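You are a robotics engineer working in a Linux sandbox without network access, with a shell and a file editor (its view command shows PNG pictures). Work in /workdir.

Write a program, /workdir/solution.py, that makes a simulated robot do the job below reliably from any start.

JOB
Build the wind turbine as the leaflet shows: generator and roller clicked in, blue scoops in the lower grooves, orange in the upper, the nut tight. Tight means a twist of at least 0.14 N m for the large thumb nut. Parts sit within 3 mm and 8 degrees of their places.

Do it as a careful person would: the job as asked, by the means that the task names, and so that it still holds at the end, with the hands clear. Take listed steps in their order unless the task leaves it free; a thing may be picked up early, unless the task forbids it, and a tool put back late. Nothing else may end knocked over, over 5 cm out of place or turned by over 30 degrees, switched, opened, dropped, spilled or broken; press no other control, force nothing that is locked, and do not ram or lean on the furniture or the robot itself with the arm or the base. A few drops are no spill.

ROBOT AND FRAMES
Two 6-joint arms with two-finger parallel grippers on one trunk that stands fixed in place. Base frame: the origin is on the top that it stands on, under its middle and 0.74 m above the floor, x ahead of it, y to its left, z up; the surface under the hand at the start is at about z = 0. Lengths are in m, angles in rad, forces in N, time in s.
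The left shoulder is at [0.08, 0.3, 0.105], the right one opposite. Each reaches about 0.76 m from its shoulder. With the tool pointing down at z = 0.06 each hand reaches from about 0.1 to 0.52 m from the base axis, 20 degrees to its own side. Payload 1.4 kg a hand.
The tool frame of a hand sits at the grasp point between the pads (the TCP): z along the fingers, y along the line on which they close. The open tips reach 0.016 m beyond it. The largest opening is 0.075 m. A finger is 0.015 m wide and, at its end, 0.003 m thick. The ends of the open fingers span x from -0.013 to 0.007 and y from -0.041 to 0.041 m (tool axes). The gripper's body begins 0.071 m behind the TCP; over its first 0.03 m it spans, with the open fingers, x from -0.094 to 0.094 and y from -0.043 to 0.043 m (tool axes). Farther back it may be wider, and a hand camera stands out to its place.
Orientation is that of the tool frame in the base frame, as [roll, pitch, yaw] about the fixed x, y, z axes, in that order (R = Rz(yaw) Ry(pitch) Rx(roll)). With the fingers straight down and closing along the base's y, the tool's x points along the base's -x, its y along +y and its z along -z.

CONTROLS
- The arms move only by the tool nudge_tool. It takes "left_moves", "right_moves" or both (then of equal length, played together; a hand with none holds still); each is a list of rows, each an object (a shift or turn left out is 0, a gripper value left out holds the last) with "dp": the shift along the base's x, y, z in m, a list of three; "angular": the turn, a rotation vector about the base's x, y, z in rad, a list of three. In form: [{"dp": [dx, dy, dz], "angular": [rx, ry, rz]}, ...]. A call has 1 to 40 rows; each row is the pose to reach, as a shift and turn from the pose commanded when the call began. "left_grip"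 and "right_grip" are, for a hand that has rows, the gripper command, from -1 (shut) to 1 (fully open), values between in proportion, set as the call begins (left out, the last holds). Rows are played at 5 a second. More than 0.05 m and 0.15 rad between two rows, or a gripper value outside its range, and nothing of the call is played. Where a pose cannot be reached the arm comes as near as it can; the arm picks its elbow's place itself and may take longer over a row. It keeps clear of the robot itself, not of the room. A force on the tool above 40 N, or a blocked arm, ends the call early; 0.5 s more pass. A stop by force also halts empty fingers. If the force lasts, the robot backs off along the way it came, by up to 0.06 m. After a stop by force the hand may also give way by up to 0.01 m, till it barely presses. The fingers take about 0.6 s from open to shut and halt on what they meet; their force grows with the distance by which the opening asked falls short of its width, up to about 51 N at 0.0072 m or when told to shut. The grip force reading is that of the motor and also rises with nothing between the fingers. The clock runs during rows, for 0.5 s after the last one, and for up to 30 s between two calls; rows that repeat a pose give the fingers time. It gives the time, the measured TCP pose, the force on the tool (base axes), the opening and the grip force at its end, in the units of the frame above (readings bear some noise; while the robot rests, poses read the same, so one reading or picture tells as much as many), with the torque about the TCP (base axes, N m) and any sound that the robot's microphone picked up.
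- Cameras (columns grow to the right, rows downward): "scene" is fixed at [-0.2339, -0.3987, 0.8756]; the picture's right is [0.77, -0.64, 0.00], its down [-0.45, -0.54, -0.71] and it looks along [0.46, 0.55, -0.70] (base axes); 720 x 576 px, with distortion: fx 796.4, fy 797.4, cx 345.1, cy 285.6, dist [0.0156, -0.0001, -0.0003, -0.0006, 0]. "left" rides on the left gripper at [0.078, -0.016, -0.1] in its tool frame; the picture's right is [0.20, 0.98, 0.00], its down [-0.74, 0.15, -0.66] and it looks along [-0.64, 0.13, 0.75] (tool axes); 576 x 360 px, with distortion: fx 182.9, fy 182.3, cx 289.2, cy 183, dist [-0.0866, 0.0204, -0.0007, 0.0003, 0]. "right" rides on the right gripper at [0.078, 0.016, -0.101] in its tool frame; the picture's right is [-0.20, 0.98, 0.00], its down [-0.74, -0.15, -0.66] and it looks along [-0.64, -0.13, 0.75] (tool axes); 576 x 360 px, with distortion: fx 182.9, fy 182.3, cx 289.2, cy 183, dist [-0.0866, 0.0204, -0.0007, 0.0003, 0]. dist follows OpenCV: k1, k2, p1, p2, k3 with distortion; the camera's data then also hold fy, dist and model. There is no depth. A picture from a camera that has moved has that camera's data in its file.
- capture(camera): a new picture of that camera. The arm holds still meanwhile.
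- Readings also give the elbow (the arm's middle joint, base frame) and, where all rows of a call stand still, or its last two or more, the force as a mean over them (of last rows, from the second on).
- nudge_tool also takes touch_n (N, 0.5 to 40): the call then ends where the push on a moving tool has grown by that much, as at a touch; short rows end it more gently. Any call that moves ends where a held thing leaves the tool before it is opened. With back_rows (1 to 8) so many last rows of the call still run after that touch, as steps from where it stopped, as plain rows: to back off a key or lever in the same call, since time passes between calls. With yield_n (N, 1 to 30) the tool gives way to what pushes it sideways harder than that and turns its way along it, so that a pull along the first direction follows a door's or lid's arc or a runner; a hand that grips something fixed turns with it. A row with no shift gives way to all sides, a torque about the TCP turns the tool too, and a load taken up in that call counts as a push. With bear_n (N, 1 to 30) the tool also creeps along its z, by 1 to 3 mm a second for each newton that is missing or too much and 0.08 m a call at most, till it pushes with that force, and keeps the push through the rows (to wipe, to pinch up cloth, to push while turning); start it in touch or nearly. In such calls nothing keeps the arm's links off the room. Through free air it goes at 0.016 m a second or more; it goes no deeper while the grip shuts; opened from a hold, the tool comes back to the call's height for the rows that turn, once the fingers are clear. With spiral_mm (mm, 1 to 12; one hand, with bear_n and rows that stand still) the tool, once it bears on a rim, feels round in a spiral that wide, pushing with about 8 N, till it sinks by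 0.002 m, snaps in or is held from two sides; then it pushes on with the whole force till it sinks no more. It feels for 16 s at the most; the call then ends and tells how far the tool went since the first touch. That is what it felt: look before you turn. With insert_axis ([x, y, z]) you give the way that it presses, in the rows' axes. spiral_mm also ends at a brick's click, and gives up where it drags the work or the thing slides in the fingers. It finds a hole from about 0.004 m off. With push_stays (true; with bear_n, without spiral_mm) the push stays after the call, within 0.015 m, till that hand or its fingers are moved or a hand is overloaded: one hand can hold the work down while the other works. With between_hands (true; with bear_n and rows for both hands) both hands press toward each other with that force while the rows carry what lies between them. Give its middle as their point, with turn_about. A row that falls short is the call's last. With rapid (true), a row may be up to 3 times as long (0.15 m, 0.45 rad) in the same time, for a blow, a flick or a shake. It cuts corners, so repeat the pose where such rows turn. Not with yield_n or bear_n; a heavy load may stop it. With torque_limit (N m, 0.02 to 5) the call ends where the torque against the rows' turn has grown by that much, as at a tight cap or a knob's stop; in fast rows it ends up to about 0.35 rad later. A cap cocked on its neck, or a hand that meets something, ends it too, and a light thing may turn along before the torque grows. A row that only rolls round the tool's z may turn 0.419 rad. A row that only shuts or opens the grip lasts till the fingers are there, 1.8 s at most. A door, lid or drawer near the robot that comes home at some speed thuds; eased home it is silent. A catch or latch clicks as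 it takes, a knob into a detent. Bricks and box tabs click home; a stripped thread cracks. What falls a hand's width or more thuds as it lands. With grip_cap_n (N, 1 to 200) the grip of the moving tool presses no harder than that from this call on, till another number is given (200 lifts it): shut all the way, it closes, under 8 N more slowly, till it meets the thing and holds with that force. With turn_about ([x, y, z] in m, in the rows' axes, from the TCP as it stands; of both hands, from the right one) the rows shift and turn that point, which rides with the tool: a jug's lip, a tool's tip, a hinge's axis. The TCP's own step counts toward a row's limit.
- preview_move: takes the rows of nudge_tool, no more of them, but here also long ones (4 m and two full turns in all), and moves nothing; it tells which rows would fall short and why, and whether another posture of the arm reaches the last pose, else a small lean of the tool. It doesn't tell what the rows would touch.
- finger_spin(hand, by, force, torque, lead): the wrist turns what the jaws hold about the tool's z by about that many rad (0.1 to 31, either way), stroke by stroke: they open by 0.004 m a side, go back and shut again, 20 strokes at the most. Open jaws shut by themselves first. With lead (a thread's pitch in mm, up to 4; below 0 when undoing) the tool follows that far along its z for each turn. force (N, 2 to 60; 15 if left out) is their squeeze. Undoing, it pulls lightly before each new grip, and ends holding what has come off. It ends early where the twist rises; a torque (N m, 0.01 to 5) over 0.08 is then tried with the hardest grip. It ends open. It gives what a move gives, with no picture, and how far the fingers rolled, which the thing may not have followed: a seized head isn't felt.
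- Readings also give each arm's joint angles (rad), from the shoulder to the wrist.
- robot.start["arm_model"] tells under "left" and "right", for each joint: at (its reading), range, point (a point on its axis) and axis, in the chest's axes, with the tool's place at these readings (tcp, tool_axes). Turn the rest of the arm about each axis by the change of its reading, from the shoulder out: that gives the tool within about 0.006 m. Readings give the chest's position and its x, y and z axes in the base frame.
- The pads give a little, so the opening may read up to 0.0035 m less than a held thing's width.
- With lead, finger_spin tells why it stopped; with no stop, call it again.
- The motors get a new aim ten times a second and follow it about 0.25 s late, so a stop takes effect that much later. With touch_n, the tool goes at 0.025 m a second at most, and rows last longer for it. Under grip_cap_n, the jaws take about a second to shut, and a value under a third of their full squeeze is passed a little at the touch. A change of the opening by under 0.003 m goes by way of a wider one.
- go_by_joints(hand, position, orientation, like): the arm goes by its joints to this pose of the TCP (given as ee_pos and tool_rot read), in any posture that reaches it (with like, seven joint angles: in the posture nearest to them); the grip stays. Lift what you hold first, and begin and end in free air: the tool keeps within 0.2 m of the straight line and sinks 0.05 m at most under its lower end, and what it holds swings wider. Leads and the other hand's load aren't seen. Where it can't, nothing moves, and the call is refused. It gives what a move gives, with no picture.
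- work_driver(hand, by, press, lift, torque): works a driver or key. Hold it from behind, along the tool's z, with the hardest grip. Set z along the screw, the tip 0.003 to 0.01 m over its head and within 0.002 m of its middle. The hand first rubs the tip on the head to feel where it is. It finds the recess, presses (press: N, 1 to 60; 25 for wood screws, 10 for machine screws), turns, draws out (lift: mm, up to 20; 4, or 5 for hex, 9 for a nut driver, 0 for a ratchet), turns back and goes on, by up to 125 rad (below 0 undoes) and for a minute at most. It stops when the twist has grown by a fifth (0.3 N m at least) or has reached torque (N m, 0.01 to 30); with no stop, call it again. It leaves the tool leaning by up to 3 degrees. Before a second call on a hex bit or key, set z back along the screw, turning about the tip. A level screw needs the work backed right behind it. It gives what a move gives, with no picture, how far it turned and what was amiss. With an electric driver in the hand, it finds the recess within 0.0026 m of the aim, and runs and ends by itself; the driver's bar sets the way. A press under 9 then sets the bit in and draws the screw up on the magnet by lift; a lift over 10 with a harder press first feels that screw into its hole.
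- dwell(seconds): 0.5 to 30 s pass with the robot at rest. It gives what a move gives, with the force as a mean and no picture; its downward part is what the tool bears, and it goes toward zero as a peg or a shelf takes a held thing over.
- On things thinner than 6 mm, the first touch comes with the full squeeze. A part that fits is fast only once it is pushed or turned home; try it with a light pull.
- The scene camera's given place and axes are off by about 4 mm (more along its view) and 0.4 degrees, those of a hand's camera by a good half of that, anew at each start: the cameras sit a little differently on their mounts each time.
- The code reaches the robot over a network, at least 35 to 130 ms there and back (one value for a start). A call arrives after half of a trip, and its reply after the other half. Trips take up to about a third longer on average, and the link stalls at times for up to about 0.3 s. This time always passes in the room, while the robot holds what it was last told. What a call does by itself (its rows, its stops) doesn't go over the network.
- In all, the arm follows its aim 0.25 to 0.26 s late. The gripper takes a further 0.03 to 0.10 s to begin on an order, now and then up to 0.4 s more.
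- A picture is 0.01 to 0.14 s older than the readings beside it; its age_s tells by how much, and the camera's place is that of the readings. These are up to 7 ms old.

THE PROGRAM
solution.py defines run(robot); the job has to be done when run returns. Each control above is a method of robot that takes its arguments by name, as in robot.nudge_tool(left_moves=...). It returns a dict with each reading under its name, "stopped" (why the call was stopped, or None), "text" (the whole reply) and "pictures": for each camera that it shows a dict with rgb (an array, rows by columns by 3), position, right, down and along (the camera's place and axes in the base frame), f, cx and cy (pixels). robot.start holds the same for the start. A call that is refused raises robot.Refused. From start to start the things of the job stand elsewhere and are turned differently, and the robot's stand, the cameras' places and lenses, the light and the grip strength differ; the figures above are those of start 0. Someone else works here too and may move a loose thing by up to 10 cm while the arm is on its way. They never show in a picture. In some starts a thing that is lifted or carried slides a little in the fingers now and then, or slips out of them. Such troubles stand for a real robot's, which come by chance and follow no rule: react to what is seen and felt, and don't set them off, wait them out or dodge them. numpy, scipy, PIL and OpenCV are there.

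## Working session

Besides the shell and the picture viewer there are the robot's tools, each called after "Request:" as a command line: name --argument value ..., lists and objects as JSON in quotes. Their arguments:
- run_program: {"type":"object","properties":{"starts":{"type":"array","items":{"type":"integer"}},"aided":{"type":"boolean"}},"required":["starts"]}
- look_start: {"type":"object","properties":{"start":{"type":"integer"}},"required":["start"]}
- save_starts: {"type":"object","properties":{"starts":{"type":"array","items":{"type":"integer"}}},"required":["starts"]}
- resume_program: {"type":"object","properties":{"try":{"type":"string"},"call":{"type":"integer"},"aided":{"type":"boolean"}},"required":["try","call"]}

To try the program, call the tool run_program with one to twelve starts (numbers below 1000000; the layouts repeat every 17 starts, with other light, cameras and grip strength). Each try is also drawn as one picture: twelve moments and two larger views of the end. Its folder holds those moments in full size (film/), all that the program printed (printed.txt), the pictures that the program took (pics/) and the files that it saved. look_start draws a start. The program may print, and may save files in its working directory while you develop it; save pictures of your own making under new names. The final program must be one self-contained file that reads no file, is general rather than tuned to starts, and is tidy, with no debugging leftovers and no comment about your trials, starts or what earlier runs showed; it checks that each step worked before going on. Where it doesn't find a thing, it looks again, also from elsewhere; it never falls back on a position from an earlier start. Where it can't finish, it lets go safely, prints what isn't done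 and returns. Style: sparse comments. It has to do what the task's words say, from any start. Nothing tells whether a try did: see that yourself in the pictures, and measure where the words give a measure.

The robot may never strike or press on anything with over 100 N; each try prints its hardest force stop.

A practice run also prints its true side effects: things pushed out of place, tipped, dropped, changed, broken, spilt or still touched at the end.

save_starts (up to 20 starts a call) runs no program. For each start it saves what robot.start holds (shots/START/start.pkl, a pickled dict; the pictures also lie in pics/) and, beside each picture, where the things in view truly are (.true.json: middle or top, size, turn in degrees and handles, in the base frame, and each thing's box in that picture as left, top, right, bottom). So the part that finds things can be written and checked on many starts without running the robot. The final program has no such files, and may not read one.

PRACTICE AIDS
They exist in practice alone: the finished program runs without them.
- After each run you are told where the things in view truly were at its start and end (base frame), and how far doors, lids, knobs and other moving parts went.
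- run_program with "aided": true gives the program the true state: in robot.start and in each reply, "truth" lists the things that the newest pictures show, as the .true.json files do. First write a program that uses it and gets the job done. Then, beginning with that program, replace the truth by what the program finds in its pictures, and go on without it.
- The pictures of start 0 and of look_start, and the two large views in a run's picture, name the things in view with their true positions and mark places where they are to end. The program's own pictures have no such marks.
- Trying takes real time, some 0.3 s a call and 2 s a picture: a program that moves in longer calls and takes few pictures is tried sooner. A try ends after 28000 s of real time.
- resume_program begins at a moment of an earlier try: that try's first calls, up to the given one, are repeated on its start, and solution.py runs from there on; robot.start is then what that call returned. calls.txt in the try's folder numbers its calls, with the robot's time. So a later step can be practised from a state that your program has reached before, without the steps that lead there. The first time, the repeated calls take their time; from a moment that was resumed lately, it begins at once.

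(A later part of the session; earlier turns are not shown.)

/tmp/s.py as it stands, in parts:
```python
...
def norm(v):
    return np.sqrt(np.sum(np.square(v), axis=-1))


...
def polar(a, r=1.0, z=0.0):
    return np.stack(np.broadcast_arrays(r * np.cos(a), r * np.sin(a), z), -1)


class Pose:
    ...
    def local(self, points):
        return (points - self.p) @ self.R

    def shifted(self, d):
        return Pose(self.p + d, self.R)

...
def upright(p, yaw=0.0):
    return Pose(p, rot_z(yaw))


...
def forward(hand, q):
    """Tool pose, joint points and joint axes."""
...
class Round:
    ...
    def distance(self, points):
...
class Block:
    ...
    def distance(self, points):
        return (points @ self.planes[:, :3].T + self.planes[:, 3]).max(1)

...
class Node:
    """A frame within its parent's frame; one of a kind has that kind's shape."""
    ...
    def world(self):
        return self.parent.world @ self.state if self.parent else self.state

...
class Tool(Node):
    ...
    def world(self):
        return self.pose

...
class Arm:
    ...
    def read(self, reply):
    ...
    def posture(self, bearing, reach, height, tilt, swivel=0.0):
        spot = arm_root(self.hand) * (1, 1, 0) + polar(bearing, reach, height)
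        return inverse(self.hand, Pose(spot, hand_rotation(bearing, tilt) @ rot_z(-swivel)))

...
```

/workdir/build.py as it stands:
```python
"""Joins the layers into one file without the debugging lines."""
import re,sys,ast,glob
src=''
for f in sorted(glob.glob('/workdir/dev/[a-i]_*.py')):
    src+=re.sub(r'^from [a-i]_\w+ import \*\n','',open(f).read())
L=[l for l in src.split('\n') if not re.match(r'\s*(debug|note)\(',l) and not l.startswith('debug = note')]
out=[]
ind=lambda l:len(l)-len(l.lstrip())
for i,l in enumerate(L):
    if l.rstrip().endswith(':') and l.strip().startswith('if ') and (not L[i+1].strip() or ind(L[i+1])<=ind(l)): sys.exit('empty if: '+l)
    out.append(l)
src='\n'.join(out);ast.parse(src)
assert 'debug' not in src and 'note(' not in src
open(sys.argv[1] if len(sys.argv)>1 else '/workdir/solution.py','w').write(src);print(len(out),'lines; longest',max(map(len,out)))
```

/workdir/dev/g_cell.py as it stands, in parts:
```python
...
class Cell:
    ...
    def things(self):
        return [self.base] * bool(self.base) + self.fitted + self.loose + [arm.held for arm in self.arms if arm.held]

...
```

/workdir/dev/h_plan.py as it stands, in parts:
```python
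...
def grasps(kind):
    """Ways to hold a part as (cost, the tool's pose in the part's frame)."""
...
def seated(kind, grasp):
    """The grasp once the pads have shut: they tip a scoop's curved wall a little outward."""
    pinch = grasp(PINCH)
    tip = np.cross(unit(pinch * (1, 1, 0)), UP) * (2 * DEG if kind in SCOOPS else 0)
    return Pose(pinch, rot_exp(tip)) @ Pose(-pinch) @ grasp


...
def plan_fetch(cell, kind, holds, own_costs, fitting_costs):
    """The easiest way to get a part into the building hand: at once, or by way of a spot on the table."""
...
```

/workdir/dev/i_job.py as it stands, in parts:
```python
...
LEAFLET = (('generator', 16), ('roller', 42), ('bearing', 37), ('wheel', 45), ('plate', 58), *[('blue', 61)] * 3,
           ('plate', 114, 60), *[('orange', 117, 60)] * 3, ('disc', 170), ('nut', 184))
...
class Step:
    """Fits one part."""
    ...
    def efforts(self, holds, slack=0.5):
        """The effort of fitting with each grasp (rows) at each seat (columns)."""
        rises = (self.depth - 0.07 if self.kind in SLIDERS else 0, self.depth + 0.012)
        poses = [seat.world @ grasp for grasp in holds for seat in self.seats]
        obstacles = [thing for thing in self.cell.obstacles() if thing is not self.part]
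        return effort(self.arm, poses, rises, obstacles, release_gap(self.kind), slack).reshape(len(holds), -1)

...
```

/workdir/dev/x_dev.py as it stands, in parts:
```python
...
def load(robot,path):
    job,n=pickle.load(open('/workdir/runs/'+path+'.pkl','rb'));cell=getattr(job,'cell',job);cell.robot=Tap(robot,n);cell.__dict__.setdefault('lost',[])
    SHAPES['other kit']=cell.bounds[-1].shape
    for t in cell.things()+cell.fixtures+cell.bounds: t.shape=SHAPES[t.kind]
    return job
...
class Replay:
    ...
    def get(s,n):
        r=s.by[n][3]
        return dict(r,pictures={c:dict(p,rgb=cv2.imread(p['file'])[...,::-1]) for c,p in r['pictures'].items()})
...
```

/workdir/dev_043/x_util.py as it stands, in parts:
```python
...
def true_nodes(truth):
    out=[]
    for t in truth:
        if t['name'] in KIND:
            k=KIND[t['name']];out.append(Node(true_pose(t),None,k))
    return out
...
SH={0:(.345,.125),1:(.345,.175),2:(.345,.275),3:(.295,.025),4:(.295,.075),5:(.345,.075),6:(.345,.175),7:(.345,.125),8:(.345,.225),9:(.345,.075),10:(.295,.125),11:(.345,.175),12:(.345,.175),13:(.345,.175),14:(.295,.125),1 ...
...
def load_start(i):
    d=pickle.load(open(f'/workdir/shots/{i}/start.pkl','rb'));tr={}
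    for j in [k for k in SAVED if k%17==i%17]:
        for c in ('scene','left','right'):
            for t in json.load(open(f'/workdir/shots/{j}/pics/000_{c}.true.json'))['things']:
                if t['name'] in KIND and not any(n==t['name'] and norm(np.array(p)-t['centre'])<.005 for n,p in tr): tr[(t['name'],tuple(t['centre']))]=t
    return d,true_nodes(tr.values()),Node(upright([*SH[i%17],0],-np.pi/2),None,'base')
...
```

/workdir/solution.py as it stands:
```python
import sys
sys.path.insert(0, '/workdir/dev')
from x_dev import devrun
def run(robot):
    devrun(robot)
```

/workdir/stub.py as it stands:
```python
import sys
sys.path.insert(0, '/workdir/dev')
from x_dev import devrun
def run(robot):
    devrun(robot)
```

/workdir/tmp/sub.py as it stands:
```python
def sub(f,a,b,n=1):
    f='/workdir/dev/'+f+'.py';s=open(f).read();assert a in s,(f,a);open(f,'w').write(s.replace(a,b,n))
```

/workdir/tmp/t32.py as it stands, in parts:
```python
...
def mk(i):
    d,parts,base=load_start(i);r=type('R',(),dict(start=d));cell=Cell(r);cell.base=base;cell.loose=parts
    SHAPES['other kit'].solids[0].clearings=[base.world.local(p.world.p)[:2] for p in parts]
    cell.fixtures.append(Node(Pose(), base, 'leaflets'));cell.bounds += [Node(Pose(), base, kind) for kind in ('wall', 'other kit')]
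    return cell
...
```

```bash
cd /workdir && awk 'length>120{print FILENAME":"FNR": "$0}' dev/[a-i]_*.py | grep -v "debug("; cat > tmp/t55.py <<'EOF'
import sys,os;sys.path.insert(0,'/workdir/dev')
from x_dev import *
import glob
L={}
for i in range(17):
    L[i]=[(p.kind,p.world.p,p.world.yaw) for p in load_start(i)[1]]
for d in sorted(glob.glob('/workdir/runs/0[34]*/log.pkl')):
    i=int(d.split('start')[1].split('/')[0])%17;f=open(d,'rb')
    while f.peek(1):
        n,name,k,r=pickle.load(f)
        if n>16: break
        for p in true_nodes(r.get('truth') or []):
            if not any(k==p.kind and norm(q-p.world.p)<.01 for k,q,_ in L[i]): L[i].append((p.kind,p.world.p,p.world.yaw))
print({i:len(v) for i,v in L.items()});pickle.dump(L,open('/workdir/tmp/layouts.pkl','wb'))
EOF
python3 tmp/t55.py; cat > tmp/t56.py <<'EOF'
import sys;sys.path.insert(0,'/workdir/tmp')
from t32 import *
L=pickle.load(open('/workdir/tmp/layouts.pkl','rb'));N=int(os.environ.get('N',0))
def full(i):
    cell=mk(i);cell.loose=[Node(upright(p,y),None,k) for k,p,y in L[i]]
    SHAPES['other kit'].solids[0].clearings=[cell.base.world.local(p.world.p)[:2] for p in cell.loose]
    a=cell.arms[1];q=a.posture(-1.2,.25,.2,.3);P=forward('right',q)[0];a.read(dict(cell.robot.start,right_ee_pos=P.p,right_tool_rot=Rotation.from_matrix(P.R).as_euler('xyz')))
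    return cell
if __name__=='__main__':
  for i in map(int,sys.argv[1:]):
    cell=full(i);out=[];t0=time.time();rng=np.random.default_rng(i);bad=[];cnt=0
    for step in LEAFLET:
        st=Step(cell,*step);k=st.kind;own,holds=zip(*grasps(k));E=st.efforts([seated(k,g) for g in holds],1.5);best=E.min(0).argmin()
        p=plan_fetch(cell,k,holds,np.array(own),E.min(1));part=p.part;out.append(f'{k[:2]} {p.cost:.0f}'+(p.arm.hand[0].upper() if p.spot else ''))
        if not p.spot: best=st.efforts([p.grasp])[0].argmin()
        s0=part.state;hidden=[x for x in cell.loose if x.kind==k and x is not part]
        for x in hidden: x.kind='x'
        for _ in range(N):
            for _ in range(50):
                part.state=s0.shifted(polar(rng.uniform(0,7),rng.uniform(.05,.1)));b=part.shape.solids[0];foot=part.world(polar(b.arc(MM),b.radius,.003))
                if min(s.distance(o.world.local(foot)).min() for o in cell.fixtures+cell.bounds+cell.things() if o is not part for s in o.shape.solids)>.012: break
            else: continue
            cl=SHAPES['other kit'].solids[0].clearings;cl.append(cell.base.world.local(part.world.p)[:2]);cnt+=1
            if np.isinf(plan_fetch(cell,k,holds,np.array(own),E.min(1)).cost): bad.append(f'{k} {(part.world.p[:2]*1e3).round()} {part.world.yaw/DEG:.0f}')
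            cl.pop()
        for x in hidden: x.kind=k
        cell.loose.remove(part)
        part.state,part.parent=st.seats[best].state,st.seats[best].parent;cell.fitted.append(part)
    print(i,SH[i],', '.join(out),round(time.time()-t0),cnt,bad,flush=True)
EOF
export N=2; (timeout 560 python3 tmp/t56.py 0 1 2 3 4 5 6 7 8 > tmp/o1.txt 2>&1 & timeout 560 python3 tmp/t56.py 9 10 11 12 13 14 15 16 > tmp/o2.txt 2>&1; wait); cat tmp/o1.txt tmp/o2.txt
```

```text
dev/g_cell.py:37:         return self.fixtures + self.bounds + [self.base] * bool(self.base) + self.fitted + self.loose + self.lost + others
{0: 14, 1: 14, 2: 14, 3: 14, 4: 14, 5: 14, 6: 14, 7: 14, 8: 14, 9: 14, 10: 14, 11: 14, 12: 14, 13: 14, 14: 14, 15: 14, 16: 14}
0 (0.345, 0.125) ge 6L, ro 2, be 2, wh 1, pl 2, bl 3, bl 3, bl 4, pl 2, or 2, or 2, or 3, di 3, nu 2 13 28 []
1 (0.345, 0.175) ge 2, ro 2, be 2, wh 1, pl 2, bl 2, bl 2, bl 3, pl 2, or 2, or 2, or 3, di 3, nu 2 7 28 []
2 (0.345, 0.275) ge 2, ro 2, be 2, wh 1, pl 2, bl 2, bl 3, bl 3, pl 2, or 2, or 2, or 3, di 3, nu 2 9 28 []
3 (0.295, 0.025) ge 10R, ro 2, be 2, wh 1, pl 2, bl 3, bl 4, bl 6, pl 2, or 2, or 3, or 6L, di 3, nu 2 13 28 []
4 (0.295, 0.075) ge 2, ro 11R, be 2, wh 2, pl 2, bl 2, bl 7L, bl 7L, pl 2, or 2, or 2, or 11R, di 3, nu 3 15 28 []
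5 (0.345, 0.075) ge 2, ro 7L, be 2, wh 1, pl 2, bl 2, bl 3, bl 7L, pl 2, or 2, or 2, or 2, di 3, nu 3 16 28 []
6 (0.345, 0.175) ge 2, ro 3, be 2, wh 1, pl 2, bl 2, bl 3, bl 3, pl 2, or 2, or 2, or 3, di 3, nu 3 7 27 []
7 (0.345, 0.125) ge 3, ro 5, be 2, wh 2, pl 2, bl 2, bl 4, bl 7L, pl 2, or 1, or 3, or 7L, di 3, nu 2 13 28 []
8 (0.345, 0.225) ge 2, ro 4, be 2, wh 2, pl 2, bl 2, bl 2, bl 4, pl 2, or 2, or 3, or 7L, di 2, nu 2 7 28 []
9 (0.345, 0.075) ge 2, ro 10R, be 2, wh 1, pl 2, bl 2, bl 7L, bl 8L, pl 2, or 2, or 2, or 6L, di 3, nu 2 18 28 []
10 (0.295, 0.125) ge 3, ro 7L, be 3, wh 2, pl 2, bl 2, bl 3, bl 7L, pl 2, or 2, or 2, or 3, di 3, nu 3 12 28 []
11 (0.345, 0.175) ge 2, ro 2, be 2, wh 1, pl 2, bl 2, bl 2, bl 4, pl 2, or 2, or 3, or 8L, di 2, nu 2 10 28 []
12 (0.345, 0.175) ge 2, ro 7L, be 2, wh 2, pl 2, bl 2, bl 2, bl 4, pl 2, or 2, or 2, or 2, di 2, nu 2 11 28 []
13 (0.345, 0.175) ge 2, ro 3, be 2, wh 6L, pl 2, bl 3, bl 3, bl 7L, pl 2, or 2, or 2, or 7L, di 2, nu 2 14 27 []
14 (0.295, 0.125) ge 2, ro 2, be 2, wh 2, pl 2, bl 2, bl 3, bl 8L, pl 2, or 2, or 3, or 3, di 3, nu 2 11 28 []
15 (0.345, 0.275) ge 2, ro 3, be 2, wh 1, pl 2, bl 2, bl 3, bl 9L, pl 2, or 2, or 3, or 5, di 3, nu 2 10 28 []
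16 (0.345, 0.475) ge 2, ro 3, be 2, wh 1, pl 2, bl 2, bl 3, bl 4, pl 2, or 2, or 3, or 6L, di 2, nu 2 10 28 ['wheel [530. 784.] -159']
```

```bash
cd /workdir && cat > tmp/e55.py <<'EOF'
from sub import sub
sub('g_cell','''        return self.fixtures + self.bounds + [self.base] * bool(self.base) + self.fitted + self.loose + self.lost + others''','''        standing = [self.base] * bool(self.base) + self.fitted + self.loose + self.lost
        return self.fixtures + self.bounds + standing + others''')
sub('x_dev',"'Trying|STOP|CHECK|real|slid|The |askew -?([4-9]|[0-9][0-9]|3.[3-9])'","'Trying|STOP|CHECK|real|slid|misread|The |askew -?([5-9]|[0-9][0-9])'")
EOF
PYTHONPATH=tmp python3 tmp/e55.py; python3 build.py /tmp/s.py; cp stub.py solution.py; rm -rf dev_044; cp -r dev dev_044; df -h /workdir | tail -1
```

```text
1991 lines; longest 120
/dev/vda        252G  8.1G   74G  10% /
```

Request:
run_program --starts '[121,122,125,126,127,129,130,131,132,133,134,135]' --aided true

```text
start 121: the program crashed; ended at 35 s after 26 calls; force stops 0; side effects: none; picture: runs/044_start121/film.png
truly, at the start (base frame, m): ball bearing middle [0.453, 0.048, 0.004], turned -138.0 degrees; drive wheel middle [0.301, 0.447, 0.007], turned 47.0 degrees; rotor plate middle [0.43, 0.562, 0.028], turned 43.0 degrees; blue scoop middle [0.215, 0.33, 0.026], turned -89.0 degrees; blue scoop middle [0.299, 0.136, 0.026], turned -77.0 degrees; blue scoop middle [0.243, 0.107, 0.026], turned 19.0 degrees; rotor plate middle [0.447, 0.313, 0.028], turned 71.0 degrees; orange scoop middle [0.186, 0.186, 0.026], turned -130.0 degrees; orange scoop middle [0.356, 0.008, 0.026], turned 7.0 degrees; orange scoop middle [0.225, -0.073, 0.026], turned -73.0 degrees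; rotor disc middle [0.148, 0.512, 0.007], turned -154.0 degrees; generator middle [0.386, 0.423, 0.018], turned 70.0 degrees; drive roller middle [0.235, 0.19, 0.006], turned -129.0 degrees; large thumb nut middle [0.392, 0.088, 0.008], turned -149.0 degrees; axle keeper middle [0.395, -0.22, 0.005], turned -90.0 degrees; buggy chassis middle [0.455, -0.41, 0.028], turned -90.0 degrees
truly, at the end (base frame, m): ball bearing middle [0.453, 0.048, 0.004], turned -138.0 degrees; drive wheel middle [0.301, 0.447, 0.007], turned 47.0 degrees; rotor plate middle [0.43, 0.562, 0.028], turned 43.0 degrees; blue scoop middle [0.215, 0.33, 0.026], turned -89.0 degrees; rotor plate middle [0.447, 0.313, 0.028], turned 71.0 degrees; orange scoop middle [0.356, 0.008, 0.026], turned 7.0 degrees; orange scoop middle [0.225, -0.073, 0.026], turned -73.0 degrees; rotor disc middle [0.148, 0.512, 0.007], turned -154.0 degrees; generator middle [0.386, 0.423, 0.018], turned 70.0 degrees; large thumb nut middle [0.392, 0.088, 0.008], turned -149.0 degrees; buggy chassis middle [0.455, -0.41, 0.028], turned -90.0 degrees; wheel axle middle [0.285, -0.21, 0.022], turned -90.0 degrees; axle keeper middle [0.395, -0.22, 0.005], turned -90.0 degrees; roof panel middle [0.485, -0.588, 0.014], turned -90.0 degrees; wheel axle middle [0.285, -0.13, 0.022], turned -90.0 degrees; axle keeper middle [0.395, -0.16, 0.005], turned -90.0 degrees
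Trying again: the base is not in sight.
tries 
Traceback (most recent call last):
  File "solution.py", line 5, in run
    devrun(robot)
    ~~~~~~^^^^^^^
  File "/workdir/dev/x_dev.py", line 78, in devrun
    with open('v.txt','w') as f,contextlib.redirect_stdout(f): _devrun(robot,*a,**k)
                                                               ~~~~~~~^^^^^^^^^^^^^^
  File "/workdir/dev/x_dev.py", line 87, in _devrun
    cell=Cell(Tap(robot));persist(cell,cell.explore,2);gauge(cell);save(cell,'s0')
                          ~~~~~~~^^^^^^^^^^^^^^^^^^^^^
  File "/workdir/dev/i_job.py", line 454, in persist
    return action()
  File "/workdir/dev/g_cell.py", line 205, in explore
    raise Setback('the base is not in sight')
f_arm.Setback: the base is not in sight

start 122: the program crashed; ended at 38 s after 26 calls; force stops 0; side effects: none; picture: runs/044_start122/film.png
truly, at the start (base frame, m): ball bearing middle [0.404, -0.166, 0.004], turned -41.0 degrees; drive wheel middle [0.229, 0.172, 0.007], turned 137.0 degrees; rotor plate middle [0.365, 0.173, 0.028], turned 131.0 degrees; blue scoop middle [0.087, 0.132, 0.026], turned 87.0 degrees; blue scoop middle [0.163, -0.138, 0.026], turned 25.0 degrees; blue scoop middle [0.256, -0.133, 0.026], turned -145.0 degrees; rotor plate middle [0.429, 0.001, 0.028], turned 94.0 degrees; orange scoop middle [0.375, -0.102, 0.026], turned -122.0 degrees; orange scoop middle [0.094, -0.032, 0.026], turned -33.0 degrees; orange scoop middle [0.38, -0.264, 0.026], turned -168.0 degrees; rotor disc middle [0.247, 0.341, 0.007], turned 22.0 degrees; generator middle [0.484, -0.263, 0.018], turned 86.0 degrees; drive roller middle [0.155, -0.065, 0.006], turned 120.0 degrees; large thumb nut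 middle [0.32, -0.121, 0.008], turned 35.0 degrees; solar battery middle [0.421, -0.368, 0.011], turned 90.0 degrees; bumper middle [0.345, -0.355, 0.007], turned -90.0 degrees
truly, at the end (base frame, m): ball bearing middle [0.404, -0.166, 0.004], turned -41.0 degrees; drive wheel middle [0.229, 0.172, 0.007], turned 137.0 degrees; rotor plate middle [0.365, 0.173, 0.028], turned 131.0 degrees; blue scoop middle [0.087, 0.132, 0.026], turned 87.0 degrees; blue scoop middle [0.163, -0.138, 0.026], turned 25.0 degrees; blue scoop middle [0.256, -0.133, 0.026], turned -145.0 degrees; rotor plate middle [0.429, 0.001, 0.028], turned 94.0 degrees; orange scoop middle [0.094, -0.032, 0.026], turned -33.0 degrees; orange scoop middle [0.38, -0.264, 0.026], turned -168.0 degrees; rotor disc middle [0.247, 0.341, 0.007], turned 22.0 degrees; generator middle [0.484, -0.263, 0.018], turned 86.0 degrees; large thumb nut middle [0.32, -0.121, 0.008], turned 35.0 degrees; wheel axle middle [0.235, -0.38, 0.022], turned -90.0 degrees; axle keeper middle [0.345, -0.41, 0.005], turned -90.0 degrees; bumper middle [0.345, -0.355, 0.007], turned -90.0 degrees; axle keeper middle [0.345, -0.47, 0.005], turned -90.0 degrees
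Trying again: the base is not in sight.
tries 
Traceback (most recent call last):
  File "solution.py", line 5, in run
    devrun(robot)
    ~~~~~~^^^^^^^
  File "/workdir/dev/x_dev.py", line 78, in devrun
    with open('v.txt','w') as f,contextlib.redirect_stdout(f): _devrun(robot,*a,**k)
                                                               ~~~~~~~^^^^^^^^^^^^^^
  File "/workdir/dev/x_dev.py", line 87, in _devrun
    cell=Cell(Tap(robot));persist(cell,cell.explore,2);gauge(cell);save(cell,'s0')
                          ~~~~~~~^^^^^^^^^^^^^^^^^^^^^
  File "/workdir/dev/i_job.py", line 454, in persist
    return action()
  File "/workdir/dev/g_cell.py", line 205, in explore
    raise Setback('the base is not in sight')
f_arm.Setback: the base is not in sight

start 125: the program ran to its end; ended at 1118 s after 833 calls; force stops 0; side effects: none; picture: runs/044_start125/film.png
truly, at the start (base frame, m): ball bearing middle [0.366, -0.088, 0.004], turned -1.0 degrees; drive wheel middle [0.233, 0.041, 0.007], turned 48.0 degrees; rotor plate middle [0.458, 0.365, 0.028], turned 109.0 degrees; blue scoop middle [0.259, 0.329, 0.026], turned 103.0 degrees; blue scoop middle [0.237, 0.265, 0.026], turned 38.0 degrees; blue scoop middle [0.223, 0.153, 0.026], turned -127.0 degrees; rotor plate middle [0.473, 0.187, 0.028], turned -88.0 degrees; orange scoop middle [0.178, -0.149, 0.026], turned -68.0 degrees; orange scoop middle [0.469, 0.037, 0.026], turned 120.0 degrees; orange scoop middle [0.412, 0.012, 0.026], turned 79.0 degrees; rotor disc middle [0.181, 0.463, 0.007], turned 124.0 degrees; generator middle [0.176, 0.282, 0.018], turned -62.0 degrees; drive roller middle [0.309, 0.252, 0.006], turned -118.0 degrees; large thumb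 nut middle [0.41, -0.152, 0.008], turned 164.0 degrees; axle keeper middle [0.395, -0.32, 0.005], turned -90.0 degrees; axle keeper middle [0.395, -0.26, 0.005], turned -90.0 degrees
truly, at the end (base frame, m): rotor plate middle [0.345, 0.175, 0.142], turned 90.0 degrees; blue scoop middle [0.355, 0.144, 0.087], turned -90.0 degrees; blue scoop middle [0.315, 0.182, 0.087], turned 151.0 degrees; rotor plate middle [0.345, 0.175, 0.086], turned -89.0 degrees; orange scoop middle [0.376, 0.168, 0.143], turned -28.0 degrees; orange scoop middle [0.324, 0.153, 0.143], turned -150.0 degrees; rotor disc middle [0.345, 0.175, 0.177], turned 40.0 degrees; generator middle [0.345, 0.14, 0.034], turned -159.0 degrees; large thumb nut middle [0.345, 0.175, 0.192], turned -75.0 degrees; wheel axle middle [0.285, -0.31, 0.022], turned -90.0 degrees; buggy chassis middle [0.455, -0.51, 0.028], turned -90.0 degrees; wheel axle middle [0.285, -0.23, 0.022], turned -90.0 degrees; roof panel middle [0.485, -0.688, 0.014], turned -90.0 degrees; twin cell holder middle [0.49, -0.31, 0.009], turned -90.0 degrees; bumper middle [0.395, -0.205, 0.007], turned -90.0 degrees
askew 5.300384364188796 2.1175470811638744
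real 983 clicks 2
tries grbbbwpbbbbbpooodn

start 126: the program ran to its end; ended at 1267 s after 841 calls; force stops 0; side effects: none; picture: runs/044_start126/film.png
truly, at the start (base frame, m): ball bearing middle [0.21, -0.041, 0.004], turned 156.0 degrees; drive wheel middle [0.215, 0.314, 0.007], turned 29.0 degrees; rotor plate middle [0.202, 0.055, 0.028], turned 88.0 degrees; blue scoop middle [0.461, -0.098, 0.026], turned -180.0 degrees; blue scoop middle [0.145, -0.205, 0.026], turned 165.0 degrees; blue scoop middle [0.414, -0.174, 0.026], turned -62.0 degrees; rotor plate middle [0.446, 0.337, 0.028], turned -70.0 degrees; orange scoop middle [0.306, -0.023, 0.026], turned -118.0 degrees; orange scoop middle [0.26, -0.08, 0.026], turned 162.0 degrees; orange scoop middle [0.399, -0.116, 0.026], turned -112.0 degrees; rotor disc middle [0.23, 0.498, 0.007], turned 46.0 degrees; generator middle [0.403, -0.044, 0.018], turned 19.0 degrees; drive roller middle [0.283, -0.161, 0.006], turned -69.0 degrees; large thumb nut middle [0.429, 0.011, 0.008], turned 53.0 degrees; axle keeper middle [0.395, -0.31, 0.005], turned -90.0 degrees; bumper middle [0.395, -0.255, 0.007], turned -90.0 degrees
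truly, at the end (base frame, m): rotor plate middle [0.345, 0.125, 0.142], turned 90.0 degrees; blue scoop middle [0.315, 0.132, 0.087], turned 148.0 degrees; blue scoop middle [0.354, 0.095, 0.087], turned -92.0 degrees; rotor plate middle [0.345, 0.125, 0.086], turned -90.0 degrees; orange scoop middle [0.376, 0.117, 0.143], turned -30.0 degrees; orange scoop middle [0.324, 0.102, 0.143], turned -150.0 degrees; orange scoop middle [0.336, 0.154, 0.143], turned 89.0 degrees; rotor disc middle [0.345, 0.125, 0.177], turned -38.0 degrees; generator middle [0.345, 0.09, 0.034], turned -89.0 degrees; large thumb nut middle [0.345, 0.125, 0.192], turned 78.0 degrees; wheel axle middle [0.285, -0.36, 0.022], turned -90.0 degrees; wheel axle middle [0.285, -0.28, 0.022], turned -90.0 degrees; axle keeper middle [0.395, -0.37, 0.005], turned -90.0 degrees; buggy chassis middle [0.455, -0.56, 0.028], turned -90.0 degrees; axle keeper middle [0.395, -0.31, 0.005], turned -90.0 degrees; bumper middle [0.395, -0.255, 0.007], turned -90.0 degrees
real 1110 clicks 2
tries grbbbbwpbbbpoooodn

start 127: the program ran to its end; ended at 1139 s after 771 calls; force stops 0; side effects: none; picture: runs/044_start127/film.png
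truly, at the start (base frame, m): ball bearing middle [0.466, 0.047, 0.004], turned -176.0 degrees; drive wheel middle [0.2, 0.172, 0.007], turned -72.0 degrees; rotor plate middle [0.427, 0.401, 0.028], turned -154.0 degrees; blue scoop middle [0.202, -0.145, 0.026], turned 13.0 degrees; blue scoop middle [0.173, 0.102, 0.026], turned 101.0 degrees; blue scoop middle [0.262, -0.064, 0.026], turned -81.0 degrees; rotor plate middle [0.479, 0.254, 0.028], turned -89.0 degrees; orange scoop middle [0.274, 0.225, 0.026], turned 162.0 degrees; orange scoop middle [0.279, 0.051, 0.026], turned -86.0 degrees; orange scoop middle [0.553, -0.094, 0.026], turned 75.0 degrees; rotor disc middle [0.26, 0.584, 0.007], turned 95.0 degrees; generator middle [0.219, 0.271, 0.018], turned -64.0 degrees; drive roller middle [0.434, -0.032, 0.006], turned 81.0 degrees; large thumb nut middle [0.373, 0.057, 0.008], turned -9.0 degrees; axle keeper middle [0.395, -0.27, 0.005], turned -90.0 degrees; axle keeper middle [0.395, -0.21, 0.005], turned -90.0 degrees
truly, at the end (base frame, m): rotor plate middle [0.345, 0.225, 0.086], turned 145.0 degrees; blue scoop middle [0.352, 0.195, 0.087], turned -94.0 degrees; blue scoop middle [0.315, 0.235, 0.087], turned 144.0 degrees; rotor plate middle [0.345, 0.225, 0.142], turned -149.0 degrees; orange scoop middle [0.324, 0.202, 0.143], turned -149.0 degrees; rotor disc middle [0.345, 0.225, 0.177], turned 23.0 degrees; generator middle [0.345, 0.19, 0.034], turned -148.0 degrees; large thumb nut middle [0.345, 0.225, 0.192], turned 63.0 degrees; wheel axle middle [0.285, -0.26, 0.022], turned -90.0 degrees; buggy chassis middle [0.455, -0.46, 0.028], turned -90.0 degrees; roof panel middle [0.485, -0.638, 0.014], turned -90.0 degrees;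 axle keeper middle [0.395, -0.27, 0.005], turned -90.0 degrees; wheel axle middle [0.285, -0.18, 0.022], turned -90.0 degrees; axle keeper middle [0.395, -0.21, 0.005], turned -90.0 degrees
real 1011 clicks 2
tries grbwpbbbpooodn

start 129: the program ran to its end; ended at 1177 s after 858 calls; force stops 0; side effects: none; picture: runs/044_start129/film.png
truly, at the start (base frame, m): ball bearing middle [0.043, 0.074, 0.004], turned 162.0 degrees; drive wheel middle [0.216, 0.35, 0.007], turned -20.0 degrees; rotor plate middle [0.359, 0.274, 0.028], turned -18.0 degrees; blue scoop middle [0.419, -0.044, 0.026], turned 16.0 degrees; blue scoop middle [0.264, -0.007, 0.026], turned 111.0 degrees; blue scoop middle [0.305, -0.087, 0.026], turned -70.0 degrees; rotor plate middle [0.154, 0.062, 0.028], turned 143.0 degrees; orange scoop middle [0.391, -0.167, 0.026], turned 158.0 degrees; orange scoop middle [0.203, 0.191, 0.026], turned -178.0 degrees; orange scoop middle [0.276, -0.168, 0.026], turned -106.0 degrees; rotor disc middle [0.337, 0.47, 0.007], turned 152.0 degrees; generator middle [0.254, -0.097, 0.018], turned -101.0 degrees; drive roller middle [0.453, -0.089, 0.006], turned -58.0 degrees; large thumb nut middle [0.398, 0.117, 0.008], turned 33.0 degrees; solar battery middle [0.421, -0.268, 0.011], turned 90.0 degrees; axle keeper middle [0.345, -0.31, 0.005], turned -90.0 degrees
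truly, at the end (base frame, m): rotor plate middle [0.295, 0.125, 0.142], turned -30.0 degrees; blue scoop middle [0.264, 0.132, 0.087], turned 149.0 degrees; blue scoop middle [0.304, 0.094, 0.087], turned -91.0 degrees; rotor plate middle [0.295, 0.125, 0.086], turned 150.0 degrees; orange scoop middle [0.274, 0.102, 0.143], turned -151.0 degrees; orange scoop middle [0.286, 0.154, 0.143], turned 89.0 degrees; rotor disc middle [0.295, 0.125, 0.177], turned 75.0 degrees; generator middle [0.295, 0.09, 0.034], turned 7.0 degrees; large thumb nut middle [0.295, 0.125, 0.192], turned 129.0 degrees; buggy chassis middle [0.405, -0.56, 0.028], turned -90.0 degrees; axle keeper middle [0.345, -0.37, 0.005], turned -90.0 degrees; axle keeper middle [0.345, -0.31, 0.005], turned -90.0 degrees; roof panel middle [0.435, -0.738, 0.014], turned -90.0 degrees; twin cell holder middle [0.44, -0.36, 0.009], turned -90.0 degrees; bumper middle [0.345, -0.255, 0.007], turned -90.0 degrees; solar battery middle [0.421, -0.268, 0.011], turned 90.0 degrees
Trying again: the bearing is too near the robot for this grasp.
Trying again: the fingers missed the bearing.
  [139 t189.1] left hand out of reach, approached as far as the arm can: row 12 (row 12: t
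Trying again: the bearing is too near the robot for this grasp.
misread orange
misread orange
real 1066 clicks 2
tries grbwpbbbbbbpooodn

start 130: the program ran to its end; ended at 1392 s after 984 calls; force stops 0; side effects: none; picture: runs/044_start130/film.png
truly, at the start (base frame, m): ball bearing middle [0.168, -0.128, 0.004], turned -171.0 degrees; drive wheel middle [0.468, 0.233, 0.007], turned -30.0 degrees; rotor plate middle [0.292, 0.331, 0.028], turned -81.0 degrees; blue scoop middle [0.433, -0.004, 0.026], turned 94.0 degrees; blue scoop middle [0.274, 0.179, 0.026], turned 147.0 degrees; blue scoop middle [0.22, -0.049, 0.026], turned -76.0 degrees; rotor plate middle [0.449, 0.122, 0.028], turned 4.0 degrees; orange scoop middle [0.299, -0.016, 0.026], turned 34.0 degrees; orange scoop middle [0.391, 0.237, 0.026], turned -16.0 degrees; orange scoop middle [0.37, -0.146, 0.026], turned 36.0 degrees; rotor disc middle [0.388, 0.508, 0.007], turned -139.0 degrees; generator middle [0.322, 0.043, 0.018], turned 35.0 degrees; drive roller middle [0.246, 0.063, 0.006], turned 169.0 degrees; large thumb nut middle [0.21, 0.234, 0.008], turned 124.0 degrees; axle keeper middle [0.395, -0.32, 0.005], turned -90.0 degrees; axle keeper middle [0.395, -0.26, 0.005], turned -90.0 degrees
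truly, at the end (base frame, m): rotor plate middle [0.345, 0.175, 0.142], turned -152.0 degrees; blue scoop middle [0.315, 0.183, 0.087], turned 148.0 degrees; blue scoop middle [0.353, 0.145, 0.087], turned -93.0 degrees; rotor plate middle [0.345, 0.175, 0.086], turned 28.0 degrees; orange scoop middle [0.375, 0.167, 0.143], turned -30.0 degrees; orange scoop middle [0.323, 0.153, 0.143], turned -151.0 degrees; rotor disc middle [0.345, 0.175, 0.177], turned 174.0 degrees; generator middle [0.345, 0.14, 0.034], turned 96.0 degrees; large thumb nut middle [0.345, 0.175, 0.192], turned 136.0 degrees; wheel axle middle [0.285, -0.31, 0.022], turned -90.0 degrees; buggy chassis middle [0.455, -0.51, 0.028], turned -90.0 degrees; axle keeper middle [0.395, -0.32, 0.005], turned -90.0 degrees; axle keeper middle [0.395, -0.26, 0.005], turned -90.0 degrees; roof panel middle [0.485, -0.688, 0.014], turned -90.0 degrees; twin cell holder middle [0.49, -0.31, 0.009], turned -90.0 degrees; bumper middle [0.395, -0.205, 0.007], turned -90.0 degrees
Trying again: the orange did not go in.
real 1335 clicks 2
tries grbwpbbbpooooooooooooooodn

start 131: the program ran to its end; ended at 1071 s after 807 calls; force stops 0; side effects: none; picture: runs/044_start131/film.png
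truly, at the start (base frame, m): ball bearing middle [0.157, 0.087, 0.004], turned -126.0 degrees; drive wheel middle [0.193, 0.208, 0.007], turned -169.0 degrees; rotor plate middle [0.437, 0.386, 0.028], turned -51.0 degrees; blue scoop middle [0.209, 0.053, 0.026], turned -97.0 degrees; blue scoop middle [0.394, -0.016, 0.026], turned 95.0 degrees; blue scoop middle [0.409, -0.094, 0.026], turned 96.0 degrees; rotor plate middle [0.476, 0.19, 0.028], turned -89.0 degrees; orange scoop middle [0.347, 0.047, 0.026], turned -40.0 degrees; orange scoop middle [0.499, 0.032, 0.026], turned 163.0 degrees; orange scoop middle [0.201, -0.099, 0.026], turned 34.0 degrees; rotor disc middle [0.277, 0.539, 0.007], turned -2.0 degrees; generator middle [0.332, -0.014, 0.018], turned -165.0 degrees; drive roller middle [0.08, 0.034, 0.006], turned -80.0 degrees; large thumb nut middle [0.313, -0.107, 0.008], turned -164.0 degrees; axle keeper middle [0.395, -0.32, 0.005], turned -90.0 degrees; axle keeper middle [0.395, -0.26, 0.005], turned -90.0 degrees
truly, at the end (base frame, m): rotor plate middle [0.345, 0.175, 0.142], turned -31.0 degrees; blue scoop middle [0.354, 0.144, 0.087], turned -91.0 degrees; blue scoop middle [0.315, 0.183, 0.087], turned 149.0 degrees; rotor plate middle [0.345, 0.175, 0.086], turned -91.0 degrees; orange scoop middle [0.376, 0.167, 0.143], turned -31.0 degrees; orange scoop middle [0.324, 0.153, 0.143], turned -151.0 degrees; orange scoop middle [0.337, 0.205, 0.143], turned 89.0 degrees; rotor disc middle [0.345, 0.175, 0.177], turned -62.0 degrees; generator middle [0.345, 0.14, 0.034], turned -80.0 degrees; large thumb nut middle [0.345, 0.175, 0.192], turned -91.0 degrees; buggy chassis middle [0.455, -0.51, 0.028], turned -90.0 degrees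; wheel axle middle [0.285, -0.23, 0.022], turned -90.0 degrees; roof panel middle [0.485, -0.688, 0.014], turned -90.0 degrees
misread blue
misread blue
misread blue
real 952 clicks 2
tries grbbbwpbbbpooodn

start 132: the program ran to its end; ended at 145 s after 89 calls; force stops 0; side effects: none; picture: runs/044_start132/film.png
truly, at the start (base frame, m): ball bearing middle [0.393, 0.048, 0.004], turned -120.0 degrees; drive wheel middle [0.162, 0.321, 0.007], turned 36.0 degrees; rotor plate middle [0.416, 0.316, 0.028], turned -100.0 degrees; blue scoop middle [0.12, -0.093, 0.026], turned -34.0 degrees; blue scoop middle [0.315, 0.289, 0.026], turned 88.0 degrees; blue scoop middle [0.397, -0.071, 0.026], turned 16.0 degrees; rotor plate middle [0.463, 0.159, 0.028], turned 149.0 degrees; orange scoop middle [0.493, -0.142, 0.026], turned 133.0 degrees; orange scoop middle [0.249, -0.022, 0.026], turned 80.0 degrees; orange scoop middle [0.311, 0.003, 0.026], turned -64.0 degrees; rotor disc middle [0.45, 0.509, 0.007], turned -24.0 degrees; generator middle [0.221, 0.129, 0.018], turned 176.0 degrees; drive roller middle [0.338, -0.074, 0.006], turned -144.0 degrees; large thumb nut middle [0.241, 0.251, 0.008], turned -105.0 degrees; axle keeper middle [0.395, -0.32, 0.005], turned -90.0 degrees; axle keeper middle [0.395, -0.26, 0.005], turned -90.0 degrees
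truly, at the end (base frame, m): ball bearing middle [0.393, 0.048, 0.004], turned -120.0 degrees; drive wheel middle [0.162, 0.321, 0.007], turned 36.0 degrees; rotor plate middle [0.416, 0.316, 0.028], turned -100.0 degrees; blue scoop middle [0.12, -0.093, 0.026], turned -34.0 degrees; blue scoop middle [0.315, 0.289, 0.026], turned 88.0 degrees; blue scoop middle [0.397, -0.071, 0.026], turned 16.0 degrees; rotor plate middle [0.463, 0.159, 0.028], turned 149.0 degrees; orange scoop middle [0.493, -0.142, 0.026], turned 133.0 degrees; orange scoop middle [0.249, -0.022, 0.026], turned 80.0 degrees; orange scoop middle [0.311, 0.003, 0.026], turned -64.0 degrees; rotor disc middle [0.45, 0.509, 0.007], turned -24.0 degrees; generator middle [0.271, 0.111, 0.014], turned -30.0 degrees; drive roller middle [0.338, -0.074, 0.006], turned -144.0 degrees; large thumb nut middle [0.241, 0.251, 0.008], turned -105.0 degrees; wheel axle middle [0.285, -0.31, 0.022], turned -90.0 degrees; buggy chassis middle [0.455, -0.51, 0.028], turned -90.0 degrees
Trying again: the generator slipped out of the fingers.
Trying again: the fingers missed the generator.
Trying again: the fingers missed the generator.
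Trying again: the fingers missed the generator.
Trying again: the fingers missed the generator.
STOPPED the fingers missed the generator
real 144 clicks 0
tries

start 133: the program ran to its end; ended at 1114 s after 785 calls; force stops 0; side effects: none; picture: runs/044_start133/film.png
truly, at the start (base frame, m): ball bearing middle [0.418, -0.199, 0.004], turned -91.0 degrees; drive wheel middle [0.239, 0.244, 0.007], turned 17.0 degrees; rotor plate middle [0.413, 0.257, 0.028], turned -92.0 degrees; blue scoop middle [0.076, -0.03, 0.026], turned -94.0 degrees; blue scoop middle [0.131, -0.001, 0.026], turned -60.0 degrees; blue scoop middle [0.232, -0.066, 0.026], turned -56.0 degrees; rotor plate middle [0.421, 0.119, 0.028], turned -90.0 degrees; orange scoop middle [0.336, -0.106, 0.026], turned -120.0 degrees; orange scoop middle [0.222, 0.05, 0.026], turned -149.0 degrees; orange scoop middle [0.204, 0.128, 0.026], turned 99.0 degrees; rotor disc middle [0.222, 0.364, 0.007], turned 26.0 degrees; generator middle [0.07, 0.077, 0.018], turned -138.0 degrees; drive roller middle [0.155, 0.212, 0.006], turned 68.0 degrees; large thumb nut middle [0.434, -0.077, 0.008], turned 84.0 degrees; solar battery middle [0.421, -0.268, 0.011], turned 90.0 degrees; axle keeper middle [0.345, -0.31, 0.005], turned -90.0 degrees
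truly, at the end (base frame, m): rotor plate middle [0.295, 0.125, 0.142], turned -152.0 degrees; blue scoop middle [0.304, 0.094, 0.087], turned -92.0 degrees; blue scoop middle [0.265, 0.132, 0.087], turned 149.0 degrees; rotor plate middle [0.295, 0.125, 0.086], turned -91.0 degrees; orange scoop middle [0.273, 0.103, 0.143], turned -153.0 degrees; orange scoop middle [0.288, 0.155, 0.143], turned 88.0 degrees; rotor disc middle [0.295, 0.125, 0.177], turned -61.0 degrees; generator middle [0.295, 0.09, 0.034], turned -163.0 degrees; large thumb nut middle [0.295, 0.125, 0.192], turned 133.0 degrees; buggy chassis middle [0.405, -0.56, 0.028], turned -90.0 degrees; axle keeper middle [0.345, -0.37, 0.005], turned -90.0 degrees; axle keeper middle [0.345, -0.31, 0.005], turned -90.0 degrees; twin cell holder middle [0.44, -0.36, 0.009], turned -90.0 degrees; bumper middle [0.345, -0.255, 0.007], turned -90.0 degrees; roof panel middle [0.435, -0.738, 0.014], turned -90.0 degrees; solar battery middle [0.421, -0.268, 0.011], turned 90.0 degrees
real 963 clicks 2
tries ggrbbwpbbbpooodn

start 134: the program ran to its end; ended at 1132 s after 830 calls; force stops 0; side effects: none; picture: runs/044_start134/film.png
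truly, at the start (base frame, m): ball bearing middle [0.3, 0.137, 0.004], turned 80.0 degrees; drive wheel middle [0.231, 0.145, 0.007], turned -42.0 degrees; rotor plate middle [0.397, 0.545, 0.028], turned 98.0 degrees; blue scoop middle [0.621, 0.004, 0.026], turned 168.0 degrees; blue scoop middle [0.407, 0.054, 0.026], turned 68.0 degrees; blue scoop middle [0.248, 0.248, 0.026], turned 162.0 degrees; rotor plate middle [0.468, 0.295, 0.028], turned -66.0 degrees; orange scoop middle [0.162, 0.28, 0.026], turned -37.0 degrees; orange scoop middle [0.259, 0.346, 0.026], turned 114.0 degrees; orange scoop middle [0.513, 0.086, 0.026], turned -106.0 degrees; rotor disc middle [0.177, 0.465, 0.007], turned 164.0 degrees; generator middle [0.161, 0.334, 0.018], turned -68.0 degrees; drive roller middle [0.371, -0.011, 0.006], turned -159.0 degrees; large thumb nut middle [0.346, 0.076, 0.008], turned 60.0 degrees; axle keeper middle [0.395, -0.22, 0.005], turned -90.0 degrees; buggy chassis middle [0.455, -0.41, 0.028], turned -90.0 degrees
truly, at the end (base frame, m): rotor plate middle [0.345, 0.275, 0.086], turned 32.0 degrees; blue scoop middle [0.315, 0.281, 0.087], turned 152.0 degrees; blue scoop middle [0.355, 0.246, 0.087], turned -90.0 degrees; rotor plate middle [0.345, 0.275, 0.142], turned -31.0 degrees; orange scoop middle [0.375, 0.267, 0.143], turned -29.0 degrees; orange scoop middle [0.323, 0.252, 0.143], turned -152.0 degrees; rotor disc middle [0.345, 0.275, 0.177], turned 81.0 degrees; generator middle [0.345, 0.24, 0.034], turned -164.0 degrees; large thumb nut middle [0.345, 0.275, 0.192], turned 145.0 degrees; buggy chassis middle [0.455, -0.41, 0.028], turned -90.0 degrees; roof panel middle [0.485, -0.588, 0.014], turned -90.0 degrees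; panel rest middle [0.485, -0.588, 0.006], turned -90.0 degrees; axle keeper middle [0.395, -0.22, 0.005], turned -90.0 degrees
Trying again: the orange is not where it was.
Trying again: the orange is too near the robot for this grasp.
askew 7.015960184867744 1.9897214640855545
real 1021 clicks 2
tries grbwpbbbpooodn

start 135: the program ran to its end; ended at 1104 s after 797 calls; force stops 0; side effects: none; picture: runs/044_start135/film.png
truly, at the start (base frame, m): ball bearing middle [0.208, 0.478, 0.004], turned -49.0 degrees; drive wheel middle [0.44, 0.743, 0.007], turned -159.0 degrees; rotor plate middle [0.438, 0.615, 0.028], turned -87.0 degrees; blue scoop middle [0.366, 0.33, 0.026], turned -96.0 degrees; blue scoop middle [0.292, 0.329, 0.026], turned -30.0 degrees; blue scoop middle [0.444, 0.318, 0.026], turned -82.0 degrees; rotor plate middle [0.48, 0.49, 0.028], turned -87.0 degrees; orange scoop middle [0.307, 0.378, 0.026], turned 29.0 degrees; orange scoop middle [0.269, 0.217, 0.026], turned 30.0 degrees; orange scoop middle [0.431, 0.166, 0.026], turned -49.0 degrees; rotor disc middle [0.168, 0.655, 0.007], turned -27.0 degrees; generator middle [0.161, 0.381, 0.018], turned -114.0 degrees; drive roller middle [0.133, 0.165, 0.006], turned 36.0 degrees; large thumb nut middle [0.331, 0.227, 0.008], turned 137.0 degrees; buggy chassis middle [0.455, -0.21, 0.028], turned -90.0 degrees; roof panel middle [0.485, -0.388, 0.014], turned -90.0 degrees
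truly, at the end (base frame, m): rotor plate middle [0.345, 0.475, 0.142], turned -150.0 degrees; blue scoop middle [0.355, 0.445, 0.087], turned -88.0 degrees; blue scoop middle [0.315, 0.481, 0.087], turned 152.0 degrees; rotor plate middle [0.345, 0.475, 0.086], turned -88.0 degrees; orange scoop middle [0.324, 0.452, 0.143], turned -151.0 degrees; orange scoop middle [0.376, 0.468, 0.143], turned -31.0 degrees; rotor disc middle [0.345, 0.475, 0.177], turned -64.0 degrees; generator middle [0.345, 0.44, 0.034], turned 126.0 degrees; large thumb nut middle [0.345, 0.475, 0.192], turned -127.0 degrees; roof panel middle [0.485, -0.388, 0.014], turned -90.0 degrees
real 985 clicks 2
tries grbbbwpbbbpooodn
```

```bash
cd /workdir && ls && ls dev && wc -l dev/*.py && ls runs | tail -30 && ls runs/044_start121 runs/044_start121/pics
```

```text
build.py
dev
dev_029
dev_035
dev_036
dev_037
dev_041
dev_042
dev_043
dev_044
dev_old
pics
runs
shots
solution.py
start0
stub.py
tmp
__pycache__
a_core.py
b_shapes.py
c_vision.py
d_body.py
e_find.py
f_arm.py
g_cell.py
h_plan.py
i_job.py
x_ba.py
x_dev.py
x_fake.py
x_probe.py
x_sheet.py
x_util.py
   166 dev/a_core.py
   208 dev/b_shapes.py
   272 dev/c_vision.py
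    96 dev/d_body.py
   170 dev/e_find.py
   263 dev/f_arm.py
   210 dev/g_cell.py
   143 dev/h_plan.py
   486 dev/i_job.py
    29 dev/x_ba.py
   121 dev/x_dev.py
    56 dev/x_fake.py
    34 dev/x_probe.py
     8 dev/x_sheet.py
    47 dev/x_util.py
  2309 total
042_start111
042_start112
042_start113
042_start114
042_start116
042_start118
043_start104
043_start105
043_start107
043_start110
043_start113
043_start115
043_start117
043_start119
043_start120
043_start123
043_start124
043_start128
044_start121
044_start122
044_start125
044_start126
044_start127
044_start129
044_start130
044_start131
044_start132
044_start133
044_start134
044_start135
runs/044_start121:
calls.txt
film
film.png
log.pkl
pics
printed.txt
solution.py
start.pkl
v.txt

runs/044_start121/pics:
000_left.json
000_left.png
000_right.json
000_right.png
000_scene.json
000_scene.png
006_scene.json
006_scene.png
008_scene.json
008_scene.png
010_scene.json
010_scene.png
012_scene.json
012_scene.png
014_scene.json
014_scene.png
019_scene.json
019_scene.png
021_scene.json
021_scene.png
023_scene.json
023_scene.png
025_scene.json
025_scene.png
027_scene.json
027_scene.png
```

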